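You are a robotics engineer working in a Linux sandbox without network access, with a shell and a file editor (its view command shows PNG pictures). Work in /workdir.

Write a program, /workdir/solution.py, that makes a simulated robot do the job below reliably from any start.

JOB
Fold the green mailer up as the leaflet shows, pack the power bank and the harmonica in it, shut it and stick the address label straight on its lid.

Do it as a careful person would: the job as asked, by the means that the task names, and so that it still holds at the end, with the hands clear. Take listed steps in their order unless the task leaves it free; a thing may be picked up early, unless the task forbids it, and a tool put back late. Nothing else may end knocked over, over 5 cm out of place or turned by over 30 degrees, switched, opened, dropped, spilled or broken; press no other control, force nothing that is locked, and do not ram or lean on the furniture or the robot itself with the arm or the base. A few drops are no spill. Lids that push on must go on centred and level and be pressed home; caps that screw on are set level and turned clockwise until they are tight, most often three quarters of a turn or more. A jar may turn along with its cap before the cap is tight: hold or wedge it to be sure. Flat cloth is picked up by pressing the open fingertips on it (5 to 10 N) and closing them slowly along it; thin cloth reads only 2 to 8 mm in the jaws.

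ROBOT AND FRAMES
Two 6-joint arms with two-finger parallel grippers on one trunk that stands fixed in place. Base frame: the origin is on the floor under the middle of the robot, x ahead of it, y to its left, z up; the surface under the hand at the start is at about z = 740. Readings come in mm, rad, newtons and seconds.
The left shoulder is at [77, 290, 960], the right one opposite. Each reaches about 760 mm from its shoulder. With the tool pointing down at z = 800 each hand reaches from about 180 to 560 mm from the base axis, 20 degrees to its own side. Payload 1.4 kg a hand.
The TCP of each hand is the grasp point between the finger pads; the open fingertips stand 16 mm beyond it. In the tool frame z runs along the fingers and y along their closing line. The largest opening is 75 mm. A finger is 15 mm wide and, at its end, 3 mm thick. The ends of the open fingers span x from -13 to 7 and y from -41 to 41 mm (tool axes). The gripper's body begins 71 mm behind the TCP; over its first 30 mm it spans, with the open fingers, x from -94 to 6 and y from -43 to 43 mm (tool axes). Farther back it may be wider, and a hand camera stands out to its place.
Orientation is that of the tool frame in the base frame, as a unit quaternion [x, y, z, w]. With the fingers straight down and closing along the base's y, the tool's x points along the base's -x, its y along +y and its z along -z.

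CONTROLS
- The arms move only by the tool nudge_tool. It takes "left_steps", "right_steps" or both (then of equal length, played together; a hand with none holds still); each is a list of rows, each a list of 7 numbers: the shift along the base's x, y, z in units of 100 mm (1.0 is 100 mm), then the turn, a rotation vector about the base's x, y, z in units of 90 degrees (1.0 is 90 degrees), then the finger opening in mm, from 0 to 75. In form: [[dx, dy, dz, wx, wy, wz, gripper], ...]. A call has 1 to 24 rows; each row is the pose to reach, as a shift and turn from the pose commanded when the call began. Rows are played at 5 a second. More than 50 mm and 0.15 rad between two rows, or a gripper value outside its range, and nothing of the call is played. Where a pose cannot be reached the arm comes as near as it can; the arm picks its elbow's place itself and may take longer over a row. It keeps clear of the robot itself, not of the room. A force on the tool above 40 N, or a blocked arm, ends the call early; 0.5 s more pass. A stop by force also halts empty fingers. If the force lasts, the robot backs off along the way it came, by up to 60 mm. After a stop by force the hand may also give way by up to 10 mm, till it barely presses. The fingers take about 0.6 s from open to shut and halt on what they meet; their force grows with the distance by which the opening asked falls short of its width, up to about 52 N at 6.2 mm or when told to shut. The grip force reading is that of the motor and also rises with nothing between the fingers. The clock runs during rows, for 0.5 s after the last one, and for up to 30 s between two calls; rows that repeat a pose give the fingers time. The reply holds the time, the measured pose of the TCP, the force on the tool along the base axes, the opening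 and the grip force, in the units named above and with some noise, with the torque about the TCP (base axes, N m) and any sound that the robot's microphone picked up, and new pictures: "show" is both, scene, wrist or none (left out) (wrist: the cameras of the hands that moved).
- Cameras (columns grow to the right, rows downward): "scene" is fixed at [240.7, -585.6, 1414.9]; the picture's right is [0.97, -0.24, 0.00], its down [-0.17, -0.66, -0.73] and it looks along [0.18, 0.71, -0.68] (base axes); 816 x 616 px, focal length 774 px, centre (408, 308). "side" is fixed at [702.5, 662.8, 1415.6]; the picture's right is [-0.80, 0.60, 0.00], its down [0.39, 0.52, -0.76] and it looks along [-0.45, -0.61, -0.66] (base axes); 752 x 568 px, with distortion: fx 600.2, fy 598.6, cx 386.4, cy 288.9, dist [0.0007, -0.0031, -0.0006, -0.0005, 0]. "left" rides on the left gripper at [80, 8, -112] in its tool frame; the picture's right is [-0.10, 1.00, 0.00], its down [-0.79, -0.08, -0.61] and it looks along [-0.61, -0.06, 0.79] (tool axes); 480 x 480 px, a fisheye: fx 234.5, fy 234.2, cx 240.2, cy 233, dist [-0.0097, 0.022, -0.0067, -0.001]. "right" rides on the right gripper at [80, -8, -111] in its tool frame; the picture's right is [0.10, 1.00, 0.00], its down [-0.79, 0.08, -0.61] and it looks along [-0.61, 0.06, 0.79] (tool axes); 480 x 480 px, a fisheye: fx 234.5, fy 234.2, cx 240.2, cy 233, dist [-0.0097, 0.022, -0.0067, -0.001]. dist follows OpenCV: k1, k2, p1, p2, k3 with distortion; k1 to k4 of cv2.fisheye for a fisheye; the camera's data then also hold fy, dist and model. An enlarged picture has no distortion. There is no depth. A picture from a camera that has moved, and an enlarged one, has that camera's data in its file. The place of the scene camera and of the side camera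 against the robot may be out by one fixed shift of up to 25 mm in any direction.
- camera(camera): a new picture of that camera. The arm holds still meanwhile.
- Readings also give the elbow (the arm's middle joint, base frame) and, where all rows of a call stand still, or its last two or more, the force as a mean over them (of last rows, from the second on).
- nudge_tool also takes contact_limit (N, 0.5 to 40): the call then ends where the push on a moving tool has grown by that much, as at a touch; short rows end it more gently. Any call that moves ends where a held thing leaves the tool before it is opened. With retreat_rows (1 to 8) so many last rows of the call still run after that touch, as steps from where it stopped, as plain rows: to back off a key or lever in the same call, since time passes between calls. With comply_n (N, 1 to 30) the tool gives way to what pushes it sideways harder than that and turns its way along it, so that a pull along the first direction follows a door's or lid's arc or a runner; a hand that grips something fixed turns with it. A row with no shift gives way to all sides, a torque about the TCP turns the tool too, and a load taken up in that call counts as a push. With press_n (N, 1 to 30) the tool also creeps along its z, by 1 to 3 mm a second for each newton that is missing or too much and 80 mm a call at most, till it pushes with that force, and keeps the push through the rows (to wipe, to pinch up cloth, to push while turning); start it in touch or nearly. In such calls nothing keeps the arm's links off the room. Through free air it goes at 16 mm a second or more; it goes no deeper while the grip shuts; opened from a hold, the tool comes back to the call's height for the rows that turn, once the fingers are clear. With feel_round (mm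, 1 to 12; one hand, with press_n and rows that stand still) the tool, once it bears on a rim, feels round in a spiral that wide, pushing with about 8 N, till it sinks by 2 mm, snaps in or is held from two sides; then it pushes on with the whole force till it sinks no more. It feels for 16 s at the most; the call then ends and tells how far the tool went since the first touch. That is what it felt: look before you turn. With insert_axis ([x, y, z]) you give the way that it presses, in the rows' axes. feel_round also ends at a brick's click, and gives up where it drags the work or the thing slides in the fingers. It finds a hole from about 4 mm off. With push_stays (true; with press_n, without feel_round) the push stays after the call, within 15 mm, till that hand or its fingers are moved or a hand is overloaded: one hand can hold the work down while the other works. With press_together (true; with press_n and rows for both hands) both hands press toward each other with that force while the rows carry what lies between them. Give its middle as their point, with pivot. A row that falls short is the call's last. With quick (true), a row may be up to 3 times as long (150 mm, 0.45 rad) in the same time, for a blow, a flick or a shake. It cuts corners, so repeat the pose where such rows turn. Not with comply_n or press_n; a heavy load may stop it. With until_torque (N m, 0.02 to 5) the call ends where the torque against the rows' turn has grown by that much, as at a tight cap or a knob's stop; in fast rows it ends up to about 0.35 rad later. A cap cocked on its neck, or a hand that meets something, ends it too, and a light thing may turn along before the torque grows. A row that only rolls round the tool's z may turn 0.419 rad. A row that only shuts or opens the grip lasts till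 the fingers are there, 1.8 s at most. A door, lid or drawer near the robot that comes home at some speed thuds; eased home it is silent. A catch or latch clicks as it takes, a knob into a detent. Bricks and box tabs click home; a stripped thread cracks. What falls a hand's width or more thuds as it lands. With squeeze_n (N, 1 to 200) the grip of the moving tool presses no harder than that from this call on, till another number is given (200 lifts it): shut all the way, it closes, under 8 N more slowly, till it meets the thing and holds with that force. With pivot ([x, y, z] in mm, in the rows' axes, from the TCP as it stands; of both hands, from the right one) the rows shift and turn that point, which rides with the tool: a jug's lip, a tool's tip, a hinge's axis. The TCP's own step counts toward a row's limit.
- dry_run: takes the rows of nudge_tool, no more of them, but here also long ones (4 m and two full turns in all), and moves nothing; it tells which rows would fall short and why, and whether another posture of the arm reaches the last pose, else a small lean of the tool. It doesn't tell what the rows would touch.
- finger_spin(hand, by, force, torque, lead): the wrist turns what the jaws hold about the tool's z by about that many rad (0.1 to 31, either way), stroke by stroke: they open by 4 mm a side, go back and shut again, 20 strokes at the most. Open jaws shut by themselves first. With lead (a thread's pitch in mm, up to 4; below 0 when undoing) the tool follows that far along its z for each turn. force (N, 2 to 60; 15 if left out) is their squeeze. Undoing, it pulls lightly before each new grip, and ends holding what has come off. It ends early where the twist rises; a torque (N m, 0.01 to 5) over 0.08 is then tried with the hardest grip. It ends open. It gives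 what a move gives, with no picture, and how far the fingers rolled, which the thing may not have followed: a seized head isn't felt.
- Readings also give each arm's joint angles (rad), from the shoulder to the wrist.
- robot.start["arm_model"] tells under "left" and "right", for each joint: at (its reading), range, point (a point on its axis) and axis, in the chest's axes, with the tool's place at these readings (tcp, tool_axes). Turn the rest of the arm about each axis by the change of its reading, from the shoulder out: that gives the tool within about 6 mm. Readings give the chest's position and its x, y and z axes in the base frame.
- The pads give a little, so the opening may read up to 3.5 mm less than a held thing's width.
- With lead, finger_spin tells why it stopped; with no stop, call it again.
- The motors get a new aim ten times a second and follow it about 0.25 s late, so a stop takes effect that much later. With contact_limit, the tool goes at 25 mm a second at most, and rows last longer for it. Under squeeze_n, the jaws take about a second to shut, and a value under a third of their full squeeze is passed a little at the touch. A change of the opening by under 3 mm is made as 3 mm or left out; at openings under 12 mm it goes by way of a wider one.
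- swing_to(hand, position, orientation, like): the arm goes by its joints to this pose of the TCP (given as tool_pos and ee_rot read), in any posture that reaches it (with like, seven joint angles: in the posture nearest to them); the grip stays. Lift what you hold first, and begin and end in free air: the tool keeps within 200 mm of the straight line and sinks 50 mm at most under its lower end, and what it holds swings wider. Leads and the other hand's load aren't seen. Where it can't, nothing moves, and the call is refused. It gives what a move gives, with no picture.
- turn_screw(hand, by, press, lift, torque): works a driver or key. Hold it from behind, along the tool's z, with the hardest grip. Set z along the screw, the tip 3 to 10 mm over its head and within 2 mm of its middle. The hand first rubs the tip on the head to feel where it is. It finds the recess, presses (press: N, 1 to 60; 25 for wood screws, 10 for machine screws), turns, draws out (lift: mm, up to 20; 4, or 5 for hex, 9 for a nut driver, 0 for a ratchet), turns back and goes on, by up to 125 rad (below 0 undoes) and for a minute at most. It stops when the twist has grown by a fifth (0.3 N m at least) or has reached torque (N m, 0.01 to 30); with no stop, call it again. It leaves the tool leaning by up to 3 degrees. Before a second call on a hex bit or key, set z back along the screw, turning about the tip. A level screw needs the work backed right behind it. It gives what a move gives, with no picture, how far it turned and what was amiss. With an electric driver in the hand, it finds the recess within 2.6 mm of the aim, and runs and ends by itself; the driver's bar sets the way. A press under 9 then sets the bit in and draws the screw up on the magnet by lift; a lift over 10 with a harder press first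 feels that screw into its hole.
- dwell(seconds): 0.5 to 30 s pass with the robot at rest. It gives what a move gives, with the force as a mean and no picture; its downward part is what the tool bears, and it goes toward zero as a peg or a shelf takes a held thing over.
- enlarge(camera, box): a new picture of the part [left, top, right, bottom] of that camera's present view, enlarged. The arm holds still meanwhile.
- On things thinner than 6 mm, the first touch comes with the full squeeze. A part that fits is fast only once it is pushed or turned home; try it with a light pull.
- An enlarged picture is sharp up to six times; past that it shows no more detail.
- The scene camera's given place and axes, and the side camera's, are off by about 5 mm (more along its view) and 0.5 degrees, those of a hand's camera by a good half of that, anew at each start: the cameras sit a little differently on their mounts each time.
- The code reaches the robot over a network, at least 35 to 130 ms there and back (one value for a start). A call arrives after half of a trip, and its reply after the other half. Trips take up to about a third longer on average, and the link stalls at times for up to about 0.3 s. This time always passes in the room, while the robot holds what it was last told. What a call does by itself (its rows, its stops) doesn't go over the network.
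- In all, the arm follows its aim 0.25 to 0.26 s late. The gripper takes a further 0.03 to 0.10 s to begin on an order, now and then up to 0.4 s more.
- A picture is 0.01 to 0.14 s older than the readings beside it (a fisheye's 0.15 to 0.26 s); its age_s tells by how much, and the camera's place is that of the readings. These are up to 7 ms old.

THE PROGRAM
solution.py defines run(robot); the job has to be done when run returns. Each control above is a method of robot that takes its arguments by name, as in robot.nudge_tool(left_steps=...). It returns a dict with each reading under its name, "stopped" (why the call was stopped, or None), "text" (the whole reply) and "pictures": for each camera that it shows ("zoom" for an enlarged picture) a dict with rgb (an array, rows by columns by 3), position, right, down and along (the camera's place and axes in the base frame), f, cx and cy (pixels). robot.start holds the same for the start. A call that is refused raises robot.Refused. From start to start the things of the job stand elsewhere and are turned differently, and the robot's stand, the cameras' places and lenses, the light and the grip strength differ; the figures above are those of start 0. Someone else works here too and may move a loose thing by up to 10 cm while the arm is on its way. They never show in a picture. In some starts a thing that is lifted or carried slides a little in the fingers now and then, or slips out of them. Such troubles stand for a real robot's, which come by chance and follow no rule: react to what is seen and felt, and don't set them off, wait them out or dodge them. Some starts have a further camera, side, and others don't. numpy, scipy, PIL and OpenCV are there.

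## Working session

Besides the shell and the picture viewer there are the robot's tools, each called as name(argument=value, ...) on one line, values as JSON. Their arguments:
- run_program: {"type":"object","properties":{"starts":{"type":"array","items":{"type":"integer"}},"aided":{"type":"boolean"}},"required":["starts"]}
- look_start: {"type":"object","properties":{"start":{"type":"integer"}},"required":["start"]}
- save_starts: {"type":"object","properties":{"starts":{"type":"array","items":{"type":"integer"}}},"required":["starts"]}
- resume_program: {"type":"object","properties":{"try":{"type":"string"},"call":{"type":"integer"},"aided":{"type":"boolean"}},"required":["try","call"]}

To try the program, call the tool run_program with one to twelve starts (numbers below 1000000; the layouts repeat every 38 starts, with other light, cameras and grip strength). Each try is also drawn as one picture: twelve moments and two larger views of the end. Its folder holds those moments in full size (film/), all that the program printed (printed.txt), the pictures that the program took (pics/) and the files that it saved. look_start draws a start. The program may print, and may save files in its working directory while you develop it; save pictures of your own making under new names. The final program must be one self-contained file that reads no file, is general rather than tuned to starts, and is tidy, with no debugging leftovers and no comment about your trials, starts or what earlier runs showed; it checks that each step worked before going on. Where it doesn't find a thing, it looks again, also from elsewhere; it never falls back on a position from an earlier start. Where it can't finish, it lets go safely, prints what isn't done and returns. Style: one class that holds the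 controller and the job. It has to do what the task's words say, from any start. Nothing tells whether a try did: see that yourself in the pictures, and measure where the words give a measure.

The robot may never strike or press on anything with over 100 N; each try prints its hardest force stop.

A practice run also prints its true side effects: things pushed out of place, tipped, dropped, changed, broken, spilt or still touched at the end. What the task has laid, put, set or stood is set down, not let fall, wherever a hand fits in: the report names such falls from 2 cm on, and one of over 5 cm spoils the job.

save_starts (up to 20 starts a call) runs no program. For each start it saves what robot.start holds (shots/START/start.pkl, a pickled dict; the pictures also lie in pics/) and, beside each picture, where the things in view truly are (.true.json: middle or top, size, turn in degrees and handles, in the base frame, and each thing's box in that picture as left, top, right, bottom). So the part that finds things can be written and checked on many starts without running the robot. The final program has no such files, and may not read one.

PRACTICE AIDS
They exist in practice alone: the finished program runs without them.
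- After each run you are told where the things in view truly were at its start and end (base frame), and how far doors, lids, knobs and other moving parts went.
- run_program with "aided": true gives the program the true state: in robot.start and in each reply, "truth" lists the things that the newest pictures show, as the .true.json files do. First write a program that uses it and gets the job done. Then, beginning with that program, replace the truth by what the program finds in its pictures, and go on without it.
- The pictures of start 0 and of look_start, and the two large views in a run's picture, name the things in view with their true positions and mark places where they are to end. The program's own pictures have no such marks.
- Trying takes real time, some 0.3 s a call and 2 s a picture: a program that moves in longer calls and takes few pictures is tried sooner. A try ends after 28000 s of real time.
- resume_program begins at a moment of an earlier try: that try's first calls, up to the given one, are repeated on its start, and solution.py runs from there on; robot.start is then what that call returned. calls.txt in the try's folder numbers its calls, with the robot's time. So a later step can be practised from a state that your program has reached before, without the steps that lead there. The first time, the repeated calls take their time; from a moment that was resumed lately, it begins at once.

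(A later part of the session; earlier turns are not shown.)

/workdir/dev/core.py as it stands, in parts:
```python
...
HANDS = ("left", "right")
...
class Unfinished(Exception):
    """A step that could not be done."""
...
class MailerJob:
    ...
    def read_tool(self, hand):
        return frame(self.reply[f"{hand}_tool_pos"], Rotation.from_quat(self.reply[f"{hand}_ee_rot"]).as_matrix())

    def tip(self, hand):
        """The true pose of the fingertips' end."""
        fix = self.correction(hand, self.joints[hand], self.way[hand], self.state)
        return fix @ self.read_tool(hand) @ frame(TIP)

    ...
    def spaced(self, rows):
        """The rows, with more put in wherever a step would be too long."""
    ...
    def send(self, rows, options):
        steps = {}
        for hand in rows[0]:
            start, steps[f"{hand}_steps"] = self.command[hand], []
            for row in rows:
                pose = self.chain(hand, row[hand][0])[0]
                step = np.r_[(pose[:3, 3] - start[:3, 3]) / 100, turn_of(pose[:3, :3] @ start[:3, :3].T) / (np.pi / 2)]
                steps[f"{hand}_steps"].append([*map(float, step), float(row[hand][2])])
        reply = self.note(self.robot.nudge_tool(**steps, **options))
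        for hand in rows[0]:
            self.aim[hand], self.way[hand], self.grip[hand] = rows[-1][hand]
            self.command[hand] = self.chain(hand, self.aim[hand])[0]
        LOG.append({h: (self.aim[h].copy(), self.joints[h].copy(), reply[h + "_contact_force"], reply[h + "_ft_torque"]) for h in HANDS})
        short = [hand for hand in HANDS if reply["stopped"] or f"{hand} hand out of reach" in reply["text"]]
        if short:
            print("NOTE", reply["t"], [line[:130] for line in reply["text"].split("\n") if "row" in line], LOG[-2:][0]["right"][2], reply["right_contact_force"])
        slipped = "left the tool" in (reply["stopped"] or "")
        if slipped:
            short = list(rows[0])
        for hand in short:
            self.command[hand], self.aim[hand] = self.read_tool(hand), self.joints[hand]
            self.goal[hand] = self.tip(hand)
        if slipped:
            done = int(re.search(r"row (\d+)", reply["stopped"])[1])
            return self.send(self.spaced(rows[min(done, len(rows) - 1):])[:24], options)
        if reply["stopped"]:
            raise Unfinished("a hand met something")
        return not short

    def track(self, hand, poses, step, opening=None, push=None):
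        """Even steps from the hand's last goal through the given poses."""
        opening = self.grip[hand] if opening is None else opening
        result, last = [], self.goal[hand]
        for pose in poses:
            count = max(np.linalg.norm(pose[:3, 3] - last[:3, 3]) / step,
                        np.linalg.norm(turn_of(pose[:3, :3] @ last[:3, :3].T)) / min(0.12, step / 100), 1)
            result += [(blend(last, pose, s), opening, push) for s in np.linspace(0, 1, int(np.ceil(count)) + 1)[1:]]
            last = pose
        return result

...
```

```bash
cd /workdir; sed -n 290,570p dev/job.py; cat dev/devtools.py
```

```text
        """Takes a panel between the fingers, and tells whether they hold it."""
        self.move(hand, frame(UP * 30) @ pose @ frame([0, 0, -45]), opening=opening)
        self.move(hand, pose @ frame([0, 0, -40]), step=15)
        self.settle(hand, 2)
        self.move(hand, pose, step=10)
        self.play({hand: [(pose, opening * share, None) for share in (0.7, 0.45, 0.2, 0, 0, 0)]}, False)
        self.trace("taken", hand, self.reply[f"{hand}_opening"])
        return 1 < self.reply[f"{hand}_opening"] < 6

    def drop(self, hand):
        """Opens the fingers where they are and draws them back."""
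        self.ease(hand)
        self.move(hand, self.goal[hand], opening=30, rest=2, free=False)
        self.move(hand, self.goal[hand] @ frame([0, 0, -60]), step=12)

    def take_front(self, hand):
        """Takes the front wall between the fingers and sets it upright."""
        self.take(hand, self.front_grip(hand, self.fold("front")))
        self.state[FOLD_AT["front"]] = 89
        self.set_down(hand)

    def set_down(self, hand, force=14):
        grip = self.front_grip(hand, 89)
        self.play({hand: self.track(hand, [grip], 6) + [(grip, 0, -force * share * UP) for share in (0.3, 0.6, 1)]}, False)
        self.load[hand] = force

    def raise_back(self, hand):
        """Sets the back wall upright by one of its ears."""
        name = f"{hand} back ear"

        def pose(wall, ear):
            return self.riding(name, self.at(hand, (99.9, 22, 28), -90, 0, -47), {"back": 90, name: 90}, {"back": wall, name: ear})

        self.take(hand, pose(self.fold("back"), self.fold(name)))
        self.move(hand, *[pose(angle, 88) for angle in np.linspace(self.fold("back"), 92, 4)], step=5, push=-3 * UP)
        self.trace("back up", hand)
        self.move(hand, pose(87, 88), step=5, free=False)
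        self.drop(hand)
        self.state[FOLD_AT["back"]] = rest_after(self.most["back"])

    def straighten_wing(self, hand):
        name = f"{hand} wing"

        def pose(angle):
            return self.riding(name, self.at(hand, (121, 58.9, 126), 0, 45, 0), {"back": 90, "lid": 0, name: 0}, {name: angle})

        self.take(hand, pose(self.fold(name)))
        self.move(hand, *[pose(angle) for angle in np.linspace(self.fold(name), -18, 4)], step=8, free=False)
        self.trace("wing back", hand)
        self.move(hand, pose(-4), step=8, free=False)
        self.drop(hand)
        self.state[FOLD_AT[name]] = 0

    def side_row(self, hand, total, back=0.0):
        """The row for a side whose three folds add up to the given angle: one finger rolls it, the other backs it."""
        names = [f"{hand} {part}" for part in ("outer", "top", "inner")]
        path = [(8, 208, -22, 5, -90, 42, -8), (45, 210, -16, 5, -90, 38, -10), (90, 210, -8, 5, -90, 22, -15),
                (150, 210, -6, 3, -90, 0, -22), (180, 210, -6, 1.5, -90, 0, -24)]
        frames = self.folded({name: np.clip(total - 90 * k, -90 * (k == 0), 90) for k, name in enumerate(names)})
        x, y, off, *attitude = between(total, path)
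        x, y, z = self.local(hand, apply(frames[names[2]], [x * SIDE[hand], y, -off]))
        opening = np.clip(np.interp(total, [185, 205], [113, 105]) - x, 0, 64)
        pose = self.at(hand, (x, y, max(z, 6)), *attitude)
        pose = pose @ frame([0, opening / 2 * np.sign(pose[:3, 1] @ self.toward(hand, [1, 0, 0])), -back])
        way = frames[names[2]][:3, 2] if total < 180 else -UP
        return pose, opening, way, self.toward(hand, [np.interp(total, [170, 200], [0, -1.5]), 0, 0])

    def start_side(self, hand, upright=False, place=None):
        """Lifts the mailer by its front wall and sets it down with a side flap on the other hand's fingers."""
        other, row = OTHER[hand], functools.partial(self.side_row, hand)
        self.ease(other, frame(UP * 40) @ self.front_grip(other, 89), step=8)
        if place is not None:
            self.state[BOX_AT] = place
            self.move(other, frame(UP * 40) @ self.front_grip(other, 89), step=10, free=False)
        self.trace("box up", other)
        under = row(0)[0]
        outside = frame(self.toward(hand, [30, 0, 0])) @ under
        self.move(hand, frame(UP * 60) @ outside, opening=0)
        self.move(hand, outside, step=12)
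        self.settle(hand, 2)
        self.move(hand, under, step=10)
        self.trace("under", hand)
        self.set_down(other)
        self.follow(other)
        self.trace("box down", other)
        first = 6
        if upright:
            push, behind = self.drive(hand, row, np.arange(6, 71, 4), 1.0, 6)
            self.creased(f"{hand} outer", 58)
            first = 16
            self.release(hand, row, np.arange(62, first, -9), push)
            self.move(hand, row(first, 50)[0], frame(UP * 70) @ row(first, 50)[0], step=15, free=False)
            self.raise_back(hand)
            self.move(hand, frame(UP * 70) @ row(first, 50)[0], row(first, 50)[0], opening=0)
            self.move(hand, row(first)[0], step=12, rest=0)
        return first

    def roll_side(self, hand, first):
        self.drive(hand, functools.partial(self.side_row, hand), np.arange(first, 262, 5), 1.0, 6)
        self.trace("rolled", hand)
        for part in ("outer", "top", "inner"):
            self.state[FOLD_AT[f"{hand} {part}"]] = 90
        self.latch(hand)

    def latch(self, hand):
        """Pinches a rolled wall and draws the fingers down it till its tabs click."""
        def pose(z):
            return self.at(hand, (100, -6, z), -90, 0, -24)

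        self.clicks = 0
        self.move(hand, pose(25), opening=14, push=-UP)
        for squeeze in (9, 12, 16):
            self.play({hand: [(pose(25), 0, -UP)] * 5}, False, squeeze_n=200)
            self.trace("pinched", hand, self.reply[f"{hand}_opening"], self.reply["t"])
            self.play({hand: [(pose(21), 0, -force * UP) for force in (2, 4, 8, 12, 16, 16)]}, False, squeeze_n=squeeze)
            self.load[hand] = 16
            self.trace("drawn", hand, self.reply[f"{hand}_grip_force"], self.clicks)
            if self.clicks < 2:
                self.play({hand: [(pose(18), 0, -force * UP) for force in (19, 23, 23)]}, False)
                self.load[hand] = 23
                self.trace("drawn", hand, self.reply[f"{hand}_grip_force"], self.clicks)
            self.ease(hand)
            if self.clicks >= 2:
                break
            self.move(hand, self.goal[hand], pose(25), opening=13, step=5, free=False)
        self.move(hand, self.goal[hand], opening=30, rest=2, free=False, squeeze_n=200)
        self.move(hand, pose(85), step=15, rest=0)
        self.seat(hand)

    def seat(self, hand):
        """Presses the inner edge of a wall's top down with the flat of a finger."""
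        def pose(z):
            return self.at(hand, (87, -12, z), -90, 58, -14)

        self.move(hand, pose(85), opening=0)
        self.move(hand, pose(63), step=6, rest=0)
        self.play({hand: [(pose(60), 0, self.toward(hand, [-0.1 * f, 0, -f])) for f in (3, 7, 12, 17, 21, 21)]}, False)
        self.load[hand] = 21
        self.trace("seated", hand)
        self.ease(hand, pose(80))
        self.ready(hand)

    def follow(self, hand):
        """Takes the mailer's place from the hand that holds its front wall."""
        box = self.tip(hand) @ inverse(self.front_grip(hand, 89)) @ self.box()
        yaw = np.arctan2(box[1, 0], box[0, 0]) / DEG
        pinch = apply(inverse(self.box()), self.front_grip(hand, 89)[:3, 3])
        self.state[BOX_AT] = [*(self.tip(hand)[:3, 3] - turn(yaw * DEG * UP) @ pinch)[:2], yaw]

    def pack(self, hand, centre, yaw, width, place, place_yaw, lean):
        """Takes a thing across its width and lays it in the mailer."""
        def pose(point, heading):
            return frame(point) @ hold_at((0, 0, 0), heading) @ frame(axes=turn(np.array([0, -lean, 0]) * DEG))

        def margin(pose):
            q, miss = self.motors_for(hand, pose, self.joints[hand])
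            limits = self.model[hand]["range"]
            return min((q - limits[:, 0]).min(), (limits[:, 1] - q).min()) / DEG - miss

        pick = max((pose([*centre, TABLE + 5], yaw + flip) for flip in (0, 180)), key=margin)
        lay = pose(apply(self.box(), [*place, CARD + 6]), self.state[58] + place_yaw)
        self.move(hand, frame(UP * 110) @ pick, frame(UP * 40) @ pick, opening=72)
        self.settle(hand, 2)
        self.move(hand, pick, step=10)
        self.play({hand: [(pick, opening, None) for opening in (width + 8, width, 0, 0, 0)]}, False)
        self.trace("gripped", hand, self.reply[f"{hand}_opening"], margin(pick), margin(lay))
        self.move(hand, frame(UP * 110) @ pick, step=20, free=False, rest=0)
        self.move(hand, frame(UP * 100 + self.toward(hand, [130 - SIDE[hand] * place[0], -25, 0])) @ lay,
                  frame(UP * 85 + self.toward(hand, [0, -20, 0])) @ lay, frame(UP * 70) @ lay, free=False)
        self.settle(hand, 2)
        self.move(hand, frame(UP * 10) @ lay, step=12, free=False, rest=0)
        self.move(hand, lay, step=3, push=-2 * UP)
        self.trace("laid", hand, self.reply[f"{hand}_opening"])
        self.move(hand, lay, opening=width + 12, rest=2, free=False)
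        self.move(hand, frame(UP * 75 + self.toward(hand, [0, -10, 0])) @ lay, step=12, rest=0)
        self.move(hand, frame(UP * 100 + self.toward(hand, [150 - SIDE[hand] * place[0], -30, 0])) @ lay)

    def fold_tuck(self, hand):
        """Turns the tuck flap over between the fingers while the lid leans back to make room for the wrist."""
        def pose(lid, tuck):
            return self.riding("tuck", self.at(hand, (55, 58.9, 204), 0, 25, 0), {"lid": 0, "tuck": 0}, {"lid": lid, "tuck": tuck})

        start = pose(self.fold("lid"), self.fold("tuck"))
        lean = max(22 - self.fold("lid") - self.fold("tuck"), 0)
        self.take(hand, frame(start[:3, 3], turn(self.box()[:3, 0] * lean * DEG) @ start[:3, :3]), 60)
        way = [(self.fold("lid"), self.fold("tuck") + lean, 0), (-5, 50, 2), (-22, 88, 4.5), (-40, 116, 6), (-52, 130, 6),
               (-15, 85, 0), (10, 64, -1), (0, 62, 0)]
        for a, b in zip(way, way[1:]):
            rows = [(pose(lid, tuck), 0, self.folded({"lid": lid})["lid"][:3, 1:3] @ [-1.5, -push])
                    for lid, tuck, push in np.linspace(a, b, 6)[1:]]
            self.play({hand: rows}, False, rest=0)
            self.trace("tuck", hand, b)
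        self.drop(hand)
        self.state[FOLD_AT["lid"]] = 0
        self.creased("tuck", 116)
        self.trace("tuck free", hand)

    def fold_wing(self, hand):
        """Rolls a wing onto the lid with one finger while the other backs the lid, and pinches the crease."""
        name = f"{hand} wing"

        def row(angle, back=0.0):
            frames = self.folded({name: angle})
            off, *attitude = between(angle, [(0, 5, 0, 50, 0), (70, 4, 0, 56, 0), (100, 2, 0, 60, 0), (150, 1.5, 0, 64, 0)])
            x, y, z = self.local(hand, apply(frames[name], [np.interp(angle, [60, 120], [129, 124]) * SIDE[hand], 161, -off]))
            lid = self.local(hand, apply(frames["lid"], [0, 160, -1.5]))[1]
            opening = np.clip(lid + np.interp(angle, [95, 125], [8, 0]) - y, 0, 64)
            way = frames[name][:3, 2] if angle < 100 else self.toward(hand, [-1, 0, 0])
            return self.at(hand, (x, y + opening / 2, z), *attitude) @ frame([0, 0, -back]), opening, way, 0

        first = self.fold(name) - 20
        self.move(hand, row(first, 60)[0], opening=0)
        self.move(hand, row(first)[0], step=12, rest=0)
        push, behind = self.drive(hand, row, np.r_[np.arange(first + 5, 40, 4), np.arange(42, 162, 7)], 2.5, 6)
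        self.trace("wing rolled", hand)
        self.play({hand: [(row(168)[0], 9, None)] * 4}, False)
        self.trace("wing pinched", hand, self.reply[f"{hand}_opening"])
        self.release(hand, row, np.arange(150, 85, -9), 0)
        self.move(hand, row(87, 60)[0], step=15, free=False)
        self.creased(name, 170)
        self.trace("wing free", hand)

    def shut(self, hand):
        """One hand draws the lid down by the tuck flap and steers the flap in, while the other bears on the lid."""
        other = OTHER[hand]

        def on_lid(angle, off=2.5):
            frames = self.folded({"lid": angle})
            x, y, *attitude = between(angle, [(50, 25, 196, -90, 34, -3), (70, 25, 196, -90, 28, -5), (90, 15, 200, -90, 20, -10)])
            point = self.local(other, apply(frames["lid"], [x * SIDE[other], y, -off]))
            return self.at(other, point, *attitude), 0, frames["lid"][:3, 2], -1.5 * frames["lid"][:3, 1] * (angle < 80)

        def on_tuck(lid, tuck, out, off=3.0):
            frames = self.folded({"lid": lid, "tuck": tuck})
            point = self.local(hand, apply(frames["tuck"], [np.interp(out, [20, 40], [10, 25]) * SIDE[hand], 231.2 + out, -off]))
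            return self.at(hand, point, 0, 30, -24), 0, frames["tuck"][:3, 2], 0

        def drawing(lid):
            pose, _, way, _ = on_tuck(lid, rest + 3, 20)
            return pose, 0, way, -UP * np.interp(lid, [15, 35], [2.5, 0])

        rest, first = self.fold("tuck"), self.fold("lid")
        self.move(hand, self.at(hand, (150, 10, 205), 0, 30, -24), on_tuck(first, rest, 20, 35)[0], opening=0, rest=0)
        self.move(hand, on_tuck(first, rest, 20, 10)[0], step=8)
        push, behind = self.drive(hand, drawing, np.linspace(first, 50, 16), 1.5, 5)
        self.trace("lid drawn", hand, push, behind)
        self.move(other, self.at(other, (150, 0, 160), -90, 34, -3), on_lid(50, 35)[0], opening=0, rest=0)
        self.move(other, on_lid(50, 12)[0], step=8)
        down = 3.0
        self.play({other: [(pose, 0, way * down * share + side * share) for share, (pose, _, way, side) in
                           zip((0.3, 0.6, 1), (on_lid(50, 7), on_lid(50), on_lid(50)))]}, False)
        self.trace("lid held", other)
        self.state[FOLD_AT["lid"]] = 50
        self.move(hand, on_tuck(50, rest, 22, 10)[0], on_tuck(50, rest, 42, 9)[0], step=6, free=False, rest=0)
        self.trace("moved out", hand)
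        push, behind = self.drive(hand, lambda angle: on_tuck(50, angle, np.interp(angle, [70, 105], [42, 36])),
                                  np.linspace(rest, 114, 16), 1.5, 6)
        self.trace("tuck in", hand, push, behind)
        for lids in ((53, 56, 59), (62, 65), (67, 69)):
            tracks = {other: [(on_lid(lid), down + 1) for lid in lids],
                      hand: [(on_tuck(lid, 114 - max(0, lid - 60), 36), push) for lid in lids]}
            self.play({key: [(row[0], 0, row[2] * force + row[3]) for row, force in track] for key, track in tracks.items()}, False, rest=0)
            self.trace("both", other, lids[-1])
        self.goal[hand] = self.tip(hand)
        self.move(hand, frame(self.toward(hand, [0, -14, 8])) @ self.goal[hand], self.goal[hand] @ frame([0, 0, -70]), step=8, free=False)
        self.trace("tuck left", hand)
        down, behind = self.drive(other, on_lid, np.arange(72, 94, 3), down + 1, 14)
        self.trace("lid down", other, down, behind)
        self.load[other] = down
        self.state[FOLD_AT["lid"]] = self.state[FOLD_AT["tuck"]] = 90
        self.let_go(other, 60)
        self.ready(hand)
        self.trace("lid free", other)
import pickle,numpy as np,os,glob
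np.set_printoptions(suppress=True,linewidth=200,precision=1,floatmode='fixed')
def truth(reply): return {t['name']:t for t in reply.get('truth',[])}
class Counter:
    def __init__(s,robot,n=0): s._r=robot;s.n=n;s.Refused=robot.Refused;s.start=robot.start;s.last=robot.start
    def __getattr__(s,name):
        f=getattr(s._r,name)
        def g(**k):
            r=f(**k);s.n+=1;s.last=r;return r
        return g
def dev(J,n=0): J.robot=Counter(J.robot,n)
def checkpoint(J,name):
    d={k:v for k,v in J.__dict__.items() if k!='robot' and not callable(v)}
    pickle.dump((J.robot.n,d),open(f'ck_{name}.pkl','wb'));print('checkpoint',name,'call',J.robot.n)
def restore(cls,robot,path):
    n,d=pickle.load(open(path,'rb'));J=cls.__new__(cls);J.__dict__.update(d);J.robot=Counter(robot,n);return J
SHORT={'front wall':'front','back wall':'back','tuck flap':'tuck'}
def folds(reply):
    out={}
    for t in reply.get('truth',[]):
        if 'now' in t:
            n=t['name'][13:];n=SHORT.get(n,n).replace(' wall top',' top').replace(' wall','').replace('lid wing','wing');out[n]=t['now']
    T={t['name'][13:]:t for t in reply.get('truth',[])}
    yaw=YAW[0]=T['']['yaw'] if '' in T and T[''].get('tilt',0)<3 else YAW[0]
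    ey=np.array([-np.sin(np.radians(yaw)),np.cos(np.radians(yaw)),0])
    def ang(n,sy):
        for side,sg in(('left',1),('right',-1)):
            t=T.get(side+' '+n)
            if t:
                a=np.array(t['axis'])*sg;v=np.degrees(np.arctan2(a[2]*sy,a@ey));return v+360 if v<-90 else v
    for n,k,sy in(('back ear','back',1),('front ear','front',-1)):
        if k not in out and ang(n,sy) is not None:out[k]=float(round(ang(n,sy),1))
    if 'lid' not in out and 'back' in out and ang('lid wing',1) is not None:out['lid']=float(round(ang('lid wing',1)-out['back'],1))
    return out
YAW=[-90]
def show(J,tag=''):
    r=J.robot.last;T=truth(r);b=T.get('green mailer',{})
    print(tag,f"#{J.robot.n}",b.get('centre'),b.get('yaw'),b.get('tilt'),{k.replace('right ','R').replace('left ','L'):v for k,v in folds(r).items() if abs(v)>0.5 and not(abs(v-90)<5.5 and k not in('lid','tuck') and 'wing' not in k)})
def snap(J,cam='side',size=330,at=(0,20,30)):
    from core import project,apply
    c=J.fixed[cam];P=apply(J.box(),at)-c['position']
    loc=np.array([P@c['right'],P@c['down'],P@c['along']]);u=project({k:v for k,v in c.items() if k!='model'},loc);w=size/2*c['f']/loc[2]
    H,W=c['shape']
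    b=[int(max(0,u[0]-w*1.32)),int(max(0,u[1]-w)),int(min(W,u[0]+w*1.32)),int(min(H,u[1]+w))]
    return J.robot.enlarge(camera=cam,box=b)
def fixed(J,start):
    st=pickle.load(open(f'/workdir/shots/{start}/start.pkl','rb'))
    J.fixed={k:{**{a:b for a,b in p.items() if a!='rgb'},'shape':p['rgb'].shape[:2]} for k,p in st['pictures'].items()}
def where(J,h):
    from core import inverse
    t=inverse(J.box())@J.tip(h);g=inverse(J.box())@J.goal[h]
    return f"{h[0]} tip {t[:3,3]} goal {g[:3,3]} F {J.box()[:3,:3].T@np.array(J.reply[h+'_contact_force'])}"
def handsnap(J,h,point,size=50):
    from core import project,apply,inverse
    if h not in J.mount:
        v=J.look(h);J.mount[h]=(inverse(J.read_tool(h))@v['read'],v['lens'])
    m,lens=J.mount[h]
    cam=J.camera_pose(dict(hand=h,joints=J.joints[h],way=J.way[h],read=J.read_tool(h)@m),J.state)
    loc=apply(inverse(cam),point);u=project(lens,loc);w=size/2*lens['f']/np.linalg.norm(loc)
    return J.robot.enlarge(camera=h,box=[int(max(0,u[0]-w)),int(max(0,u[1]-w)),int(min(480,u[0]+w)),int(min(480,u[1]+w))])
def F3(J,names):
    f=folds(J.reply);return ' '.join(f"{f.get(n,np.nan):.1f}" for n in names)
def devjob(path):
    import job
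    class D(job.Job):
        def trace(s,tag,hand,*a):
            f={k.replace('right ','R').replace('left ','L'):round(v) for k,v in folds(s.reply).items() if abs(v)>0.9 and not(abs(v-90)<5.5 and k not in('lid','tuck') and 'wing' not in k)}
            b=truth(s.reply).get('green mailer')
            if b:
                d=job.apply(job.inverse(s.box()),b['centre']);d=(round(d[0]),round(d[1]),round(b['yaw']-s.state[58]),round(b['tilt']))
                if max(map(abs,d))>1:f['box']=d
            if tag in s.__dict__.get('shots',()):s.robot.enlarge(camera=hand,box=[90,130,390,430])
            if not tag:
                if s.__dict__.get('quiet'):return
                last=s.__dict__.get('lastf',{});s.lastf=f;f={k:v for k,v in f.items() if last.get(k)!=v}
                print('  ',*[np.round(x,1) for x in a],str(f).replace("'","").replace(' ',''),end=';');return
            print(f'#{s.robot.n}',tag,*[np.round(x,1) if not isinstance(x,str) else x for x in a],'err',s.local(hand)-s.local(hand,s.goal[hand][:3,3]),str(f).replace("'","").replace(' ',''))
        def sync(s,tag=''):
            """aided: take the truth as the estimate"""
            s.reply=dict(s.reply,truth=s.robot.last.get('truth',[]))
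            T=truth(s.reply);b=T['green mailer'];old=s.state[56:59].copy()
            A=[];
            fr=s.folded({})
            for n,t in T.items():
                if 'pivot' in t:
                    k=list(folds({'truth':[t]}))[0]
                    if job.PANELS[k][0]=='base':A.append((job.PANELS[k][1][:2],t['pivot'][:2]))
            yaw=b['yaw']
            for k,v in folds(s.reply).items():s.state[job.FOLD_AT[k]]=v
            if len(A)>=2:
                a=np.array([x for x,_ in A]+[[0,0]]);c=np.array([x for _,x in A]+[b['centre'][:2]]);a-=a.mean(0);c-=c.mean(0)
                y2=np.degrees(np.arctan2((a[:,0]*c[:,1]-a[:,1]*c[:,0]).sum(),(a*c).sum()));yaw=np.clip(y2,yaw-.5,yaw+.5)
            s.state[56:59]=[*b['centre'][:2],yaw];show(s,tag)
    def make(robot):
        J=restore(D,robot,path)
        if not hasattr(J,'most'):J.prepare()
        if not J.__dict__.get('obstacles'):J.obstacles={'feeder':(job.frame([392,-348,778],job.turn([0,0,np.radians(-85)])),np.array([68,78,46.]))}
        return J
    return make
```

```bash
cd /workdir; cat runs/057_start29/printed.txt | cut -c1-260; sed -n 372,400p runs/057_start29/calls.txt | cut -c1-220; grep -l "left the tool" runs/*/printed.txt; grep -h -A4 "left the tool" runs/05[3-6]*/printed.txt | cut -c1-220
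```

```text
#376 rolled err [1.4 0.8 6.5] {Rtop:81,Rwing:-2,lid:-1,box:(4,-1,0,0)}
NOTE 679.3 ['stopped in row 3 (right hand): the held thing left the tool; the commanded pose is now the measured one'] [1.3, -4.5, 14.1] [-0.7, -0.7, 3.2]
#379 pinched 8.8 681.9 err [3.1 1.3 0.1] {Rinner:111,Rtop:69,Rwing:-2,lid:-1,box:(3,-1,1,0)}
SOUND 683.9 heard: click, click
#380 drawn 11.3 2 err [ 4.0 -1.3 -8.3] {Rinner:100,Rtop:80,Rwing:-2,lid:-1,box:(3,-1,0,0)}
#386 seated err [  2.7  -1.5 -10.2] {Rwing:-2,lid:-1,box:(2,-1,1,0)}
side #393 [395.0, 71.0, 741.0] -90.0 0 {'Rwing': -1.9, 'lid': -1.1}
checkpoint g call 393
#399 gripped 45.1 58.6 54.6 err [-10.4   9.1   7.8] {Rwing:-2,lid:-1}
#406 laid 45.1 err [1.9 4.8 8.7] {lid:-1,box:(0,3,0,0)}
#415 gripped 0.0 29.6 67.5 err [-14.2  14.4  28.7] {Rwing:-2,lid:-1,box:(0,5,1,0)}
#422 laid 0.0 err [1.3 7.7 6.5] {lid:-2,Rwing:-2,box:(1,6,1,0)}
packed #427 [401.0, 70.0, 741.0] -89.0 0 {'Rwing': -1.9, 'lid': -1.7}
checkpoint h call 427
#432 taken 2.4 err [-1.4  1.0  1.1] {Rwing:-2,lid:-1}
#444 wing rolled err [-8.1 25.4 17.2] {Lwing:19,lid:5,box:(1,1,0,2)}
#446 wing pinched 9.9 err [-7.3 19.0 16.1] {Lwing:19,lid:6,box:(1,1,0,2)}
#448 wing free err [-5.1 20.2 12.0] {Lwing:10,Rwing:-2,lid:4,box:(0,1,0,2)}
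w1 #454 [400.0, 70.0, 741.0] -87.0 0 {'Lwing': 5.9, 'Rwing': -1.8, 'lid': 1.2}
372 672.8 s nudge_tool
373 674.2 s nudge_tool
374 676.1 s nudge_tool
375 676.9 s nudge_tool
376 677.6 s nudge_tool
377 679.3 s nudge_tool
378 680.1 s nudge_tool
379 681.9 s nudge_tool
380 683.9 s nudge_tool
381 685.2 s nudge_tool
382 686.4 s nudge_tool
383 688.0 s nudge_tool
384 690.6 s nudge_tool
385 692.0 s nudge_tool
386 694.2 s nudge_tool
387 696.6 s nudge_tool
388 699.0 s nudge_tool
389 700.4 s nudge_tool
390 701.5 s nudge_tool
391 703.5 s nudge_tool
392 707.0 s nudge_tool
393 707.0 s camera
394 710.2 s nudge_tool
395 711.4 s nudge_tool
396 712.4 s nudge_tool
397 713.4 s nudge_tool
398 715.0 s nudge_tool
399 716.9 s nudge_tool
400 718.9 s nudge_tool
runs/050_start29/printed.txt
runs/057_start29/printed.txt
```

```bash
cd /workdir; python3 - <<'E'
s=open('dev/core.py').read()
old=s[s.index("        slipped = \"left the tool\""):s.index("    def track(self")]
new='''        meant = {hand: (self.aim[hand], self.way[hand], self.grip[hand]) for hand in HANDS}
        for hand in short:
            self.command[hand], self.aim[hand] = self.read_tool(hand), self.joints[hand]
        if "left the tool" in (reply["stopped"] or ""):
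            done = min(int(re.search(r"row (\\d+)", reply["stopped"])[1]), len(rows) - 1)
            rest = self.spaced([{**meant, **row} for row in rows[done:]])
            return all(self.send(rest[first:first + 24], options) for first in range(0, len(rest), 24))
        for hand in short:
            self.goal[hand] = self.tip(hand)
        if reply["stopped"]:
            raise Unfinished("a hand met something")
        return not short

'''
s=s.replace(old,new);open('dev/core.py','w').write(s)
E
```

```text
(no output)
```

resume_program(try="runs/054_start29", call=360, aided=true)

```text
start 29: the program ran to its end; ended at 934 s after 161 calls; force stops 0; side effects: none; picture: runs/058_start29/film.png
truly, at the start (base frame, mm): green mailer middle [404.0, -6.0, 741.0], turned -78.0 degrees; power bank middle [446.0, 327.0, 749.0], turned -57.0 degrees; green mailer inside top [408.0, -6.0, 743.0], turned -78.0 degrees; harmonica middle [325.0, 286.0, 749.0], turned -133.0 degrees; address label middle [359.0, -351.0, 815.0], turned -85.0 degrees; green mailer right front ear middle [345.0, -148.0, 741.0], turned to -0.0 degrees (shut 90.0, open 0.0); green mailer left inner wall middle [364.0, 186.0, 741.0], turned to 0.0 degrees (shut 90.0, open 0.0); green mailer left wall top middle [370.0, 155.0, 741.0], turned to 0.0 degrees (shut 90.0, open 0.0); green mailer front wall middle [318.0, -24.0, 741.0], turned to 0.0 degrees (shut 90.0, open 0.0); green mailer left outer wall middle [377.0, 123.0, 741.0], turned to -0.0 degrees (shut 90.0, open 0.0); green mailer right outer wall middle [431.0, -136.0, 741.0], turned to -0.0 degrees (shut 90.0, open 0.0); green mailer right wall top middle [438.0, -168.0, 741.0], turned to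 0.0 degrees (shut 90.0, open 0.0); green mailer left back ear middle [463.0, 135.0, 741.0], turned to 0.0 degrees (shut 90.0, open 0.0); green mailer right inner wall middle [445.0, -199.0, 741.0], turned to 0.0 degrees (shut 90.0, open 0.0); green mailer left front ear middle [293.0, 99.0, 741.0], turned to -0.0 degrees (shut 90.0, open 0.0); green mailer right back ear middle [515.0, -112.0, 741.0], turned to 0.0 degrees (shut 90.0, open 0.0)
truly, at the end (base frame, mm): green mailer middle [404.0, 72.0, 741.0], turned -82.0 degrees; power bank middle [391.0, 116.0, 752.0], turned 6.0 degrees; green mailer inside top [408.0, 72.0, 743.0], turned -82.0 degrees; harmonica middle [404.0, 43.0, 752.0], turned -174.0 degrees; address label middle [359.0, -351.0, 815.0], turned -85.0 degrees; green mailer left lid wing middle [389.0, 161.0, 816.0], turned to 93.8 degrees (shut 90.0, open 0.0); green mailer left wall top middle [390.0, 171.0, 799.0], turned to 93.6 degrees (shut 90.0, open 0.0); green mailer right lid wing middle [413.0, -18.0, 816.0], turned to 93.4 degrees (shut 90.0, open 0.0); green mailer right wall top middle [417.0, -27.0, 799.0], turned to 94.6 degrees (shut 90.0, open 0.0); green mailer left outer wall middle [390.0, 175.0, 771.0], turned to 89.6 degrees (shut 90.0, open 0.0); green mailer right front ear middle [385.0, -32.0, 769.0], turned to 89.5 degrees (shut 90.0, open 0.0); green mailer left inner wall middle [391.0, 167.0, 771.0], turned to 85.7 degrees (shut 90.0, open 0.0); green mailer right outer wall middle [417.0, -31.0, 771.0], turned to 89.6 degrees (shut 90.0, open 0.0); green mailer right inner wall middle [417.0, -24.0, 770.0], turned to 84.7 degrees (shut 90.0, open 0.0); label feeder middle [400.0, -347.0, 777.0], turned -85.0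 degrees; green mailer tuck flap middle [344.0, 64.0, 859.0], turned to 50.3 degrees (shut 90.0, open 0.0)
truly, parts that move: green mailer right front ear turns from 90 (shut) to 0 (open) degrees: -0 at the start, -0 to 90.1 on the way, 89.5 at the end; green mailer left inner wall turns from 90 (shut) to 0 (open) degrees: 0 at the start, 0 to 85.7 on the way, 85.7 at the end; green mailer left wall top turns from 90 (shut) to 0 (open) degrees: 0 at the start, 0 to 93.8 on the way, 93.6 at the end; green mailer front wall turns from 90 (shut) to 0 (open) degrees: 0 at the start, 0 to 91.3 on the way, 90.8 at the end; green mailer left outer wall turns from 90 (shut) to 0 (open) degrees: -0 at the start, -0 to 89.6 on the way, 89.6 at the end; green mailer right outer wall turns from 90 (shut) to 0 (open) degrees: -0 at the start, -0 to 90.4 on the way, 89.6 at the end; green mailer right wall top turns from 90 (shut) to 0 (open) degrees: 0 at the start, 0 to 99.7 on the way, 94.6 at the end; green mailer left back ear turns from 90 (shut) to 0 (open) degrees: 0 at the start, 0 to 0 on the way, 0 at the end
 741.0] -89.0 0 {'Rwing': -2.1, 'lid': -1.5}
checkpoint h call 420
#424 taken 2.4 err [-1.5  1.8  2.0] {Rwing:-2,lid:-1,box:(0,2,0,0)}
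#436 wing rolled err [-2.8  1.9  2.4] {Lwing:163,lid:-1,box:(1,2,-1,0)}
#438 wing pinched 10.1 err [-1.1  2.7  1.3] {Lwing:169,box:(1,2,-1,0)}
#440 wing free err [-1.9  0.2  0.3] {Lwing:94,Rwing:-2,box:(1,2,-1,0)}
w1 #446 [390.0, 70.0, 741.0] -90.0 0 {'Rwing': -2.0, 'Lwing': 94.0}
#450 taken 2.4 err [-1.4  1.1  1.8] {Lwing:94,Rwing:-2}
#463 wing rolled err [0.5 0.5 1.0] {Rwing:164}
#465 wing pinched 8.8 err [1.6 0.8 0.6] {Rwing:171,Lwing:94}
#467 wing free err [-0.5  1.3 -1.1] {Rwing:94,Lwing:94}
w2 #469 [390.0, 70.0, 742.0] -90.0 0 {'Lwing': 93.9, 'Rwing': 93.6}
checkpoint i call 469
#473 taken 4.6 err [-3.8 -0.3  2.5] {tuck:16,Rwing:94,lid:-1,Lwing:94}
#474 tuck [-5 50  2] err [-2.9 -1.4  5.5] {tuck:39,Rwing:94,Lwing:94}
#475 tuck [-22.0  88.0   4.5] err [-1.6  0.6  2.2] {tuck:84,Rwing:94,lid:-14,Lwing:94}
#476 tuck [-40 116   6] err [-3.3  0.8  0.8] {Rwing:94,tuck:112,lid:-32,Lwing:94}
#477 tuck [-52 130   6] err [-3.5  2.1 -1.1] {Rwing:94,tuck:128,lid:-46,Lwing:94}
#478 tuck [-15  85   0] err [-3.8 -1.1  0.1] {tuck:84,Rwing:94,lid:-13,Lwing:94}
#479 tuck [10 64 -1] err [-3.4 -1.4 -1.3] {tuck:64,Rwing:94,lid:9,Lwing:94}
#480 tuck [ 0 62  0] err [-3.9  1.3  1.1] {tuck:63,Rwing:94,lid:-2,Lwing:94}
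#483 tuck free err [-0.4  1.4  1.3] {tuck:62,Lwing:94,Rwing:94,lid:-2}
tuck #489 [391.0, 70.0, 741.0] -89.0 0 {'Lwing': 93.9, 'Rwing': 93.6}
checkpoint j call 489
#497 lid drawn 3.4 -0.8 err [ 0.5 -3.0 -2.3] {tuck:65,lid:58,Rwing:94,Lwing:94,box:(2,-12,-3,0)}
#500 lid held err [ 4.7 -6.1 -8.9] {tuck:65,lid:58,Lwing:94,Rwing:94,box:(2,-11,-3,0)}
#501 moved out err [ 1.1 -0.1 -1.4] {tuck:65,lid:55,Lwing:94,Rwing:94,box:(2,-11,-3,0)}
#506 tuck in 2.0 0.8 err [ 0.4 -0.9 -0.1] {tuck:81,lid:62,Lwing:94,Rwing:94,box:(-5,14,5,0)}
#507 both 59 err [ 3.7  1.3 -8.6] {tuck:80,lid:70,Lwing:94,Rwing:94,box:(-6,15,6,0)}
#508 both 65 err [ 3.9  0.1 -8.6] {tuck:74,lid:75,Lwing:94,Rwing:94,box:(-6,15,6,0)}
#509 both 69 err [ 4.3 -0.0 -8.7] {tuck:70,lid:78,Lwing:94,Rwing:93,box:(-6,15,6,0)}
#511 tuck left err [-0.9 -1.3  0.1] {lid:79,tuck:65,Lwing:94,Rwing:93,box:(-6,15,6,0)}
#517 lid down 11.6 8.3 err [9.1 7.0 8.7] {lid:87,tuck:35,Lwing:94,Rwing:93,box:(-2,13,7,0)}
#520 lid free err [ 1.2 -1.2  3.3] {Lwing:94,Rwing:93,tuck:50,box:(-2,13,7,0)}
shut #521 [404.0, 72.0, 741.0] -82.0 0 {'Lwing': 93.8, 'Rwing': 93.4, 'tuck': 50.3}
checkpoint k call 521
```

View /workdir/runs/058_start29/film.png

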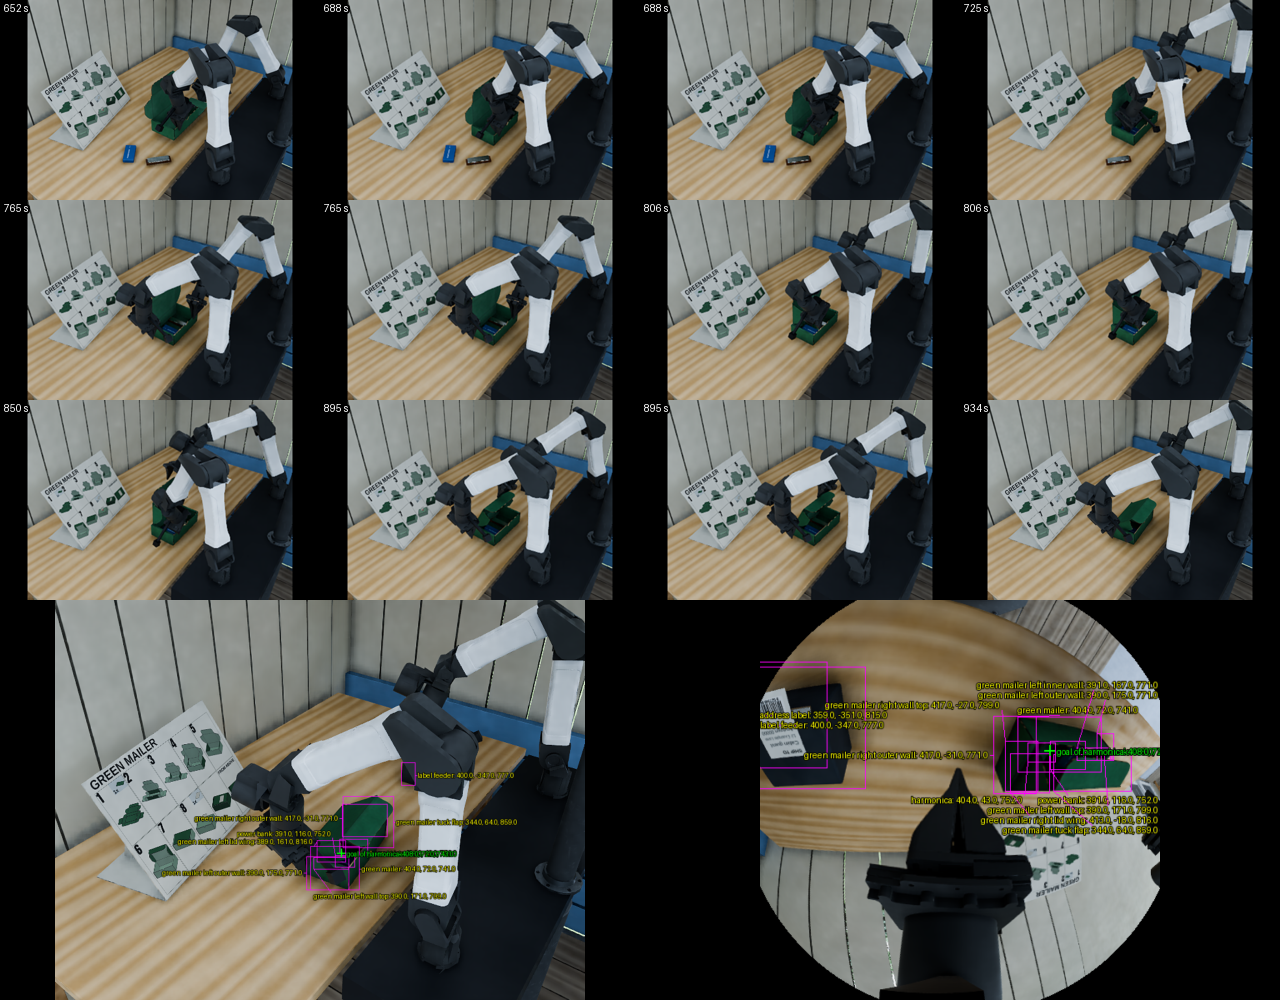

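```bash
cd /workdir; ls runs/058_start29/pics runs/058_start29/film; head -20 runs/058_start29/printed.txt | cut -c1-200
```

```text
runs/058_start29/film:
00_652s.png
01_688s.png
02_688s.png
03_725s.png
04_765s.png
05_765s.png
06_806s.png
07_806s.png
08_850s.png
09_895s.png
10_895s.png
11_934s.png

runs/058_start29/pics:
452_left.json
452_left.png
480_left.json
480_left.png
499_zoom.json
499_zoom.png
507_left.json
507_left.png
527_zoom.json
527_zoom.png
531_right.json
531_right.png
552_right.json
552_right.png
570_zoom.json
570_zoom.png
575_zoom.json
575_zoom.png
585_left.json
585_left.png
#376 rolled err [1.6 1.3 5.8] {Rinner:84,Rtop:81,Rwing:-2,lid:-1,box:(4,-1,0,0)}
NOTE 679.9 ['stopped in row 3 (right hand): the held thing left the tool; the commanded pose is now the measured one'] [1.9, -3.5, 12.9] [0.1, -0.1, 0.4]
SOUND 682.8 heard: click, click
#379 pinched 8.8 682.8 err [ 3.0  2.8 -0.0] {Rinner:100,Rtop:80,Rwing:-2,box:(4,-1,0,0)}
#380 drawn 8.9 2 err [ 4.7 -0.8 -8.8] {Rinner:100,Rtop:81,Rwing:-2,box:(4,-1,0,0)}
#386 seated err [  2.0  -4.2 -10.6] {Rwing:-2,lid:-2,box:(4,0,1,0)}
side #393 [388.0, 71.0, 741.0] -89.0 0 {'Rwing': -2.1, 'lid': -1.5}
checkpoint g call 393
#396 gripped 45.3 58.6 53.0 err [1.6 2.4 0.8] {Rwing:-2,lid:-2}
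#403 laid 45.3 err [ 2.4 -5.0 -0.4] {lid:-2}
#409 gripped 27.5 29.6 66.0 err [-0.1 -1.5 -0.0] {Rwing:-2,lid:-2}
#415 laid 27.5 err [ 1.2 -2.8 -1.1] {lid:-2,Rwing:-2}
packed #420 [388.0, 71.0, 741.0] -89.0 0 {'Rwing': -2.1, 'lid': -1.5}
checkpoint h call 420
#424 taken 2.4 err [-1.5  1.8  2.0] {Rwing:-2,lid:-1,box:(0,2,0,0)}
#436 wing rolled err [-2.8  1.9  2.4] {Lwing:163,lid:-1,box:(1,2,-1,0)}
#438 wing pinched 10.1 err [-1.1  2.7  1.3] {Lwing:169,box:(1,2,-1,0)}
#440 wing free err [-1.9  0.2  0.3] {Lwing:94,Rwing:-2,box:(1,2,-1,0)}
w1 #446 [390.0, 70.0, 741.0] -90.0 0 {'Rwing': -2.0, 'Lwing': 94.0}
#450 taken 2.4 err [-1.4  1.1  1.8] {Lwing:94,Rwing:-2}
```

```bash
cd /workdir; cat dev/mock.py dev/m1.py
```

```text
import sys,pickle,inspect
sys.path.insert(0,'/workdir/dev')
from job import *
from devtools import *
class Mock(Job):
    def __init__(s,x=420,y=0,yaw=-90,quiet=False):
        class Rb: start=pickle.load(open('/workdir/shots/29/start.pkl','rb'))
        Job.__init__(s,Rb);s.prepare();s.state[BOX_AT]=[x,y,yaw];s.q={};s.quiet=quiet;s.seen={}
        s.poses={}
        for h in HANDS:
            s.goal[h]=s.at(h,(235,-40,140),-80,15,-15);s.joints[h]=s.motors_for(h,s.goal[h],s.joints[h])[0];s.grip[h]=0
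    def tip(s,h):return s.goal.get(h,np.eye(4))
    def folded(s,angles):
        s.anim=dict(angles);return Job.folded(s,angles)
    def at(s,*a,**k):
        p=Job.at(s,*a,**k)
        if getattr(s,'anim',None):s.poses[np.round(p[:3,3]).tobytes()]=s.anim;s.anim=None
        return p
    def settle(s,*a):pass
    def lift(s,hand,edge,y,radius,attitude,angle,radial=6.):
        r=Job.lift(s,hand,edge,y,radius,attitude,angle,radial);return angle
    def dwell(s,*a):pass
    def play(s,tracks,free=True,rest=1,**o):
        st=[f for f in inspect.stack()[1:8] if f.filename.endswith('job.py')]
        tag='/'.join(f'{f.function}:{f.lineno}' for f in st[::-1][:2])
        worst={}
        def rec(k,v,info):
            if v<worst.get(k,(1e9,))[0]:worst[k]=(v,info)
        for k in range(len(list(tracks.values())[0])):
            for h,tr in tracks.items():
                pose,op,push=tr[k]
                p2=s.leaned_clear(h,pose,op);rec('leaned',5-np.linalg.norm(turn_of(p2[:3,:3]@pose[:3,:3].T))/DEG,(h[0],np.round(s.local(h,pose[:3,3])).tolist()));q,miss=s.motors_for(h,p2,s.joints[h]);s.joints[h]=q;s.goal[h]=pose;s.grip[h]=op
                lim=s.model[h]['range'];m=np.minimum(q-lim[:,0],lim[:,1]-q)/DEG
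                here=np.round(s.local(h,pose[:3,3])).astype(int).tolist()
                rec('reach',-miss+1 if miss>1 else 99,(h[0],here));rec('J%d'%(m.argmin()+1),m.min(),(h[0],here))
                if push is not None:
                    t,p,a=s.chain(h,q);aim=q+np.cross(a,apply(t,TIP)-p)@push/STIFFNESS
                    rec('offset',100-np.linalg.norm(s.chain(h,aim)[0][:3,3]-t[:3,3]),(h[0],here))
                    m=np.minimum(aim-lim[:,0],lim[:,1]-aim)/DEG;rec('J%d'%(m.argmin()+1),m.min(),(h[0],here))
            fr=Job.folded(s,s.poses.get(np.round(pose[:3,3]).tobytes(),{}))
            B={h:s.arm_balls(h,s.joints[h],s.grip[h]) for h in HANDS}
            for h in HANDS:
                b=B[h];d=apply(inverse(s.goal[h]),b[:,:3]);far=d[:,2]<-22;b=b[far];d=d[far]
                for n in NAMES:
                    g=panel_gaps(fr,n,b);i=g.argmin();rec(h[0]+':'+n,g[i],(np.round(d[i]).astype(int).tolist(),here))
                rec(h[0]+':table',(b[:,2]-b[:,3]).min()-TABLE,here)
                l=apply(inverse(s.box()),b[:,:3]);rec(h[0]+':feeder',(np.hypot(np.maximum(262-abs(l[:,0]),0),np.maximum(l[:,2]-78,0))-b[:,3]).min(),here)
                near=b[b[:,2]-b[:,3]<905];rec(h[0]+':platform',(near[:,0]-near[:,3]).min()-160 if len(near) else 99,here)
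            a,b=B['left'],B['right'];g=np.linalg.norm(a[:,None,:3]-b[None,:,:3],axis=2)-a[:,None,3]-b[None,:,3]
            rec('arms',g.min()-20,here)
        for k,(v,info) in worst.items():
            key=(tag.split(':')[0],k)
            if v<5 and v<s.seen.get(key,99)-2:s.seen[key]=v;print(' ',tag,k,round(v),str(info).replace(' ',''))
        return True
from mock import *
import job;job.checkpoint=lambda *a:0
for x,y in((387,70),):
    print(x);J=Mock(x,y);J.reply=dict(J.reply,text='')
    class R:
        def dwell(s,**k):pass
    J.robot=R()
    for n in NAMES[1:]:J.state[FOLD_AT[n]]=0 if n in('lid','tuck') or 'wing' in n else 90
    J.take_front('right');J.fold_wing('left');J.drop('right');J.ready('right');J.ready('left')
    J.take_front('left');J.fold_wing('right');J.ready('right');J.fold_tuck('right');J.ready('right');J.drop('left');J.ready('left')
    J.shut('right')
```

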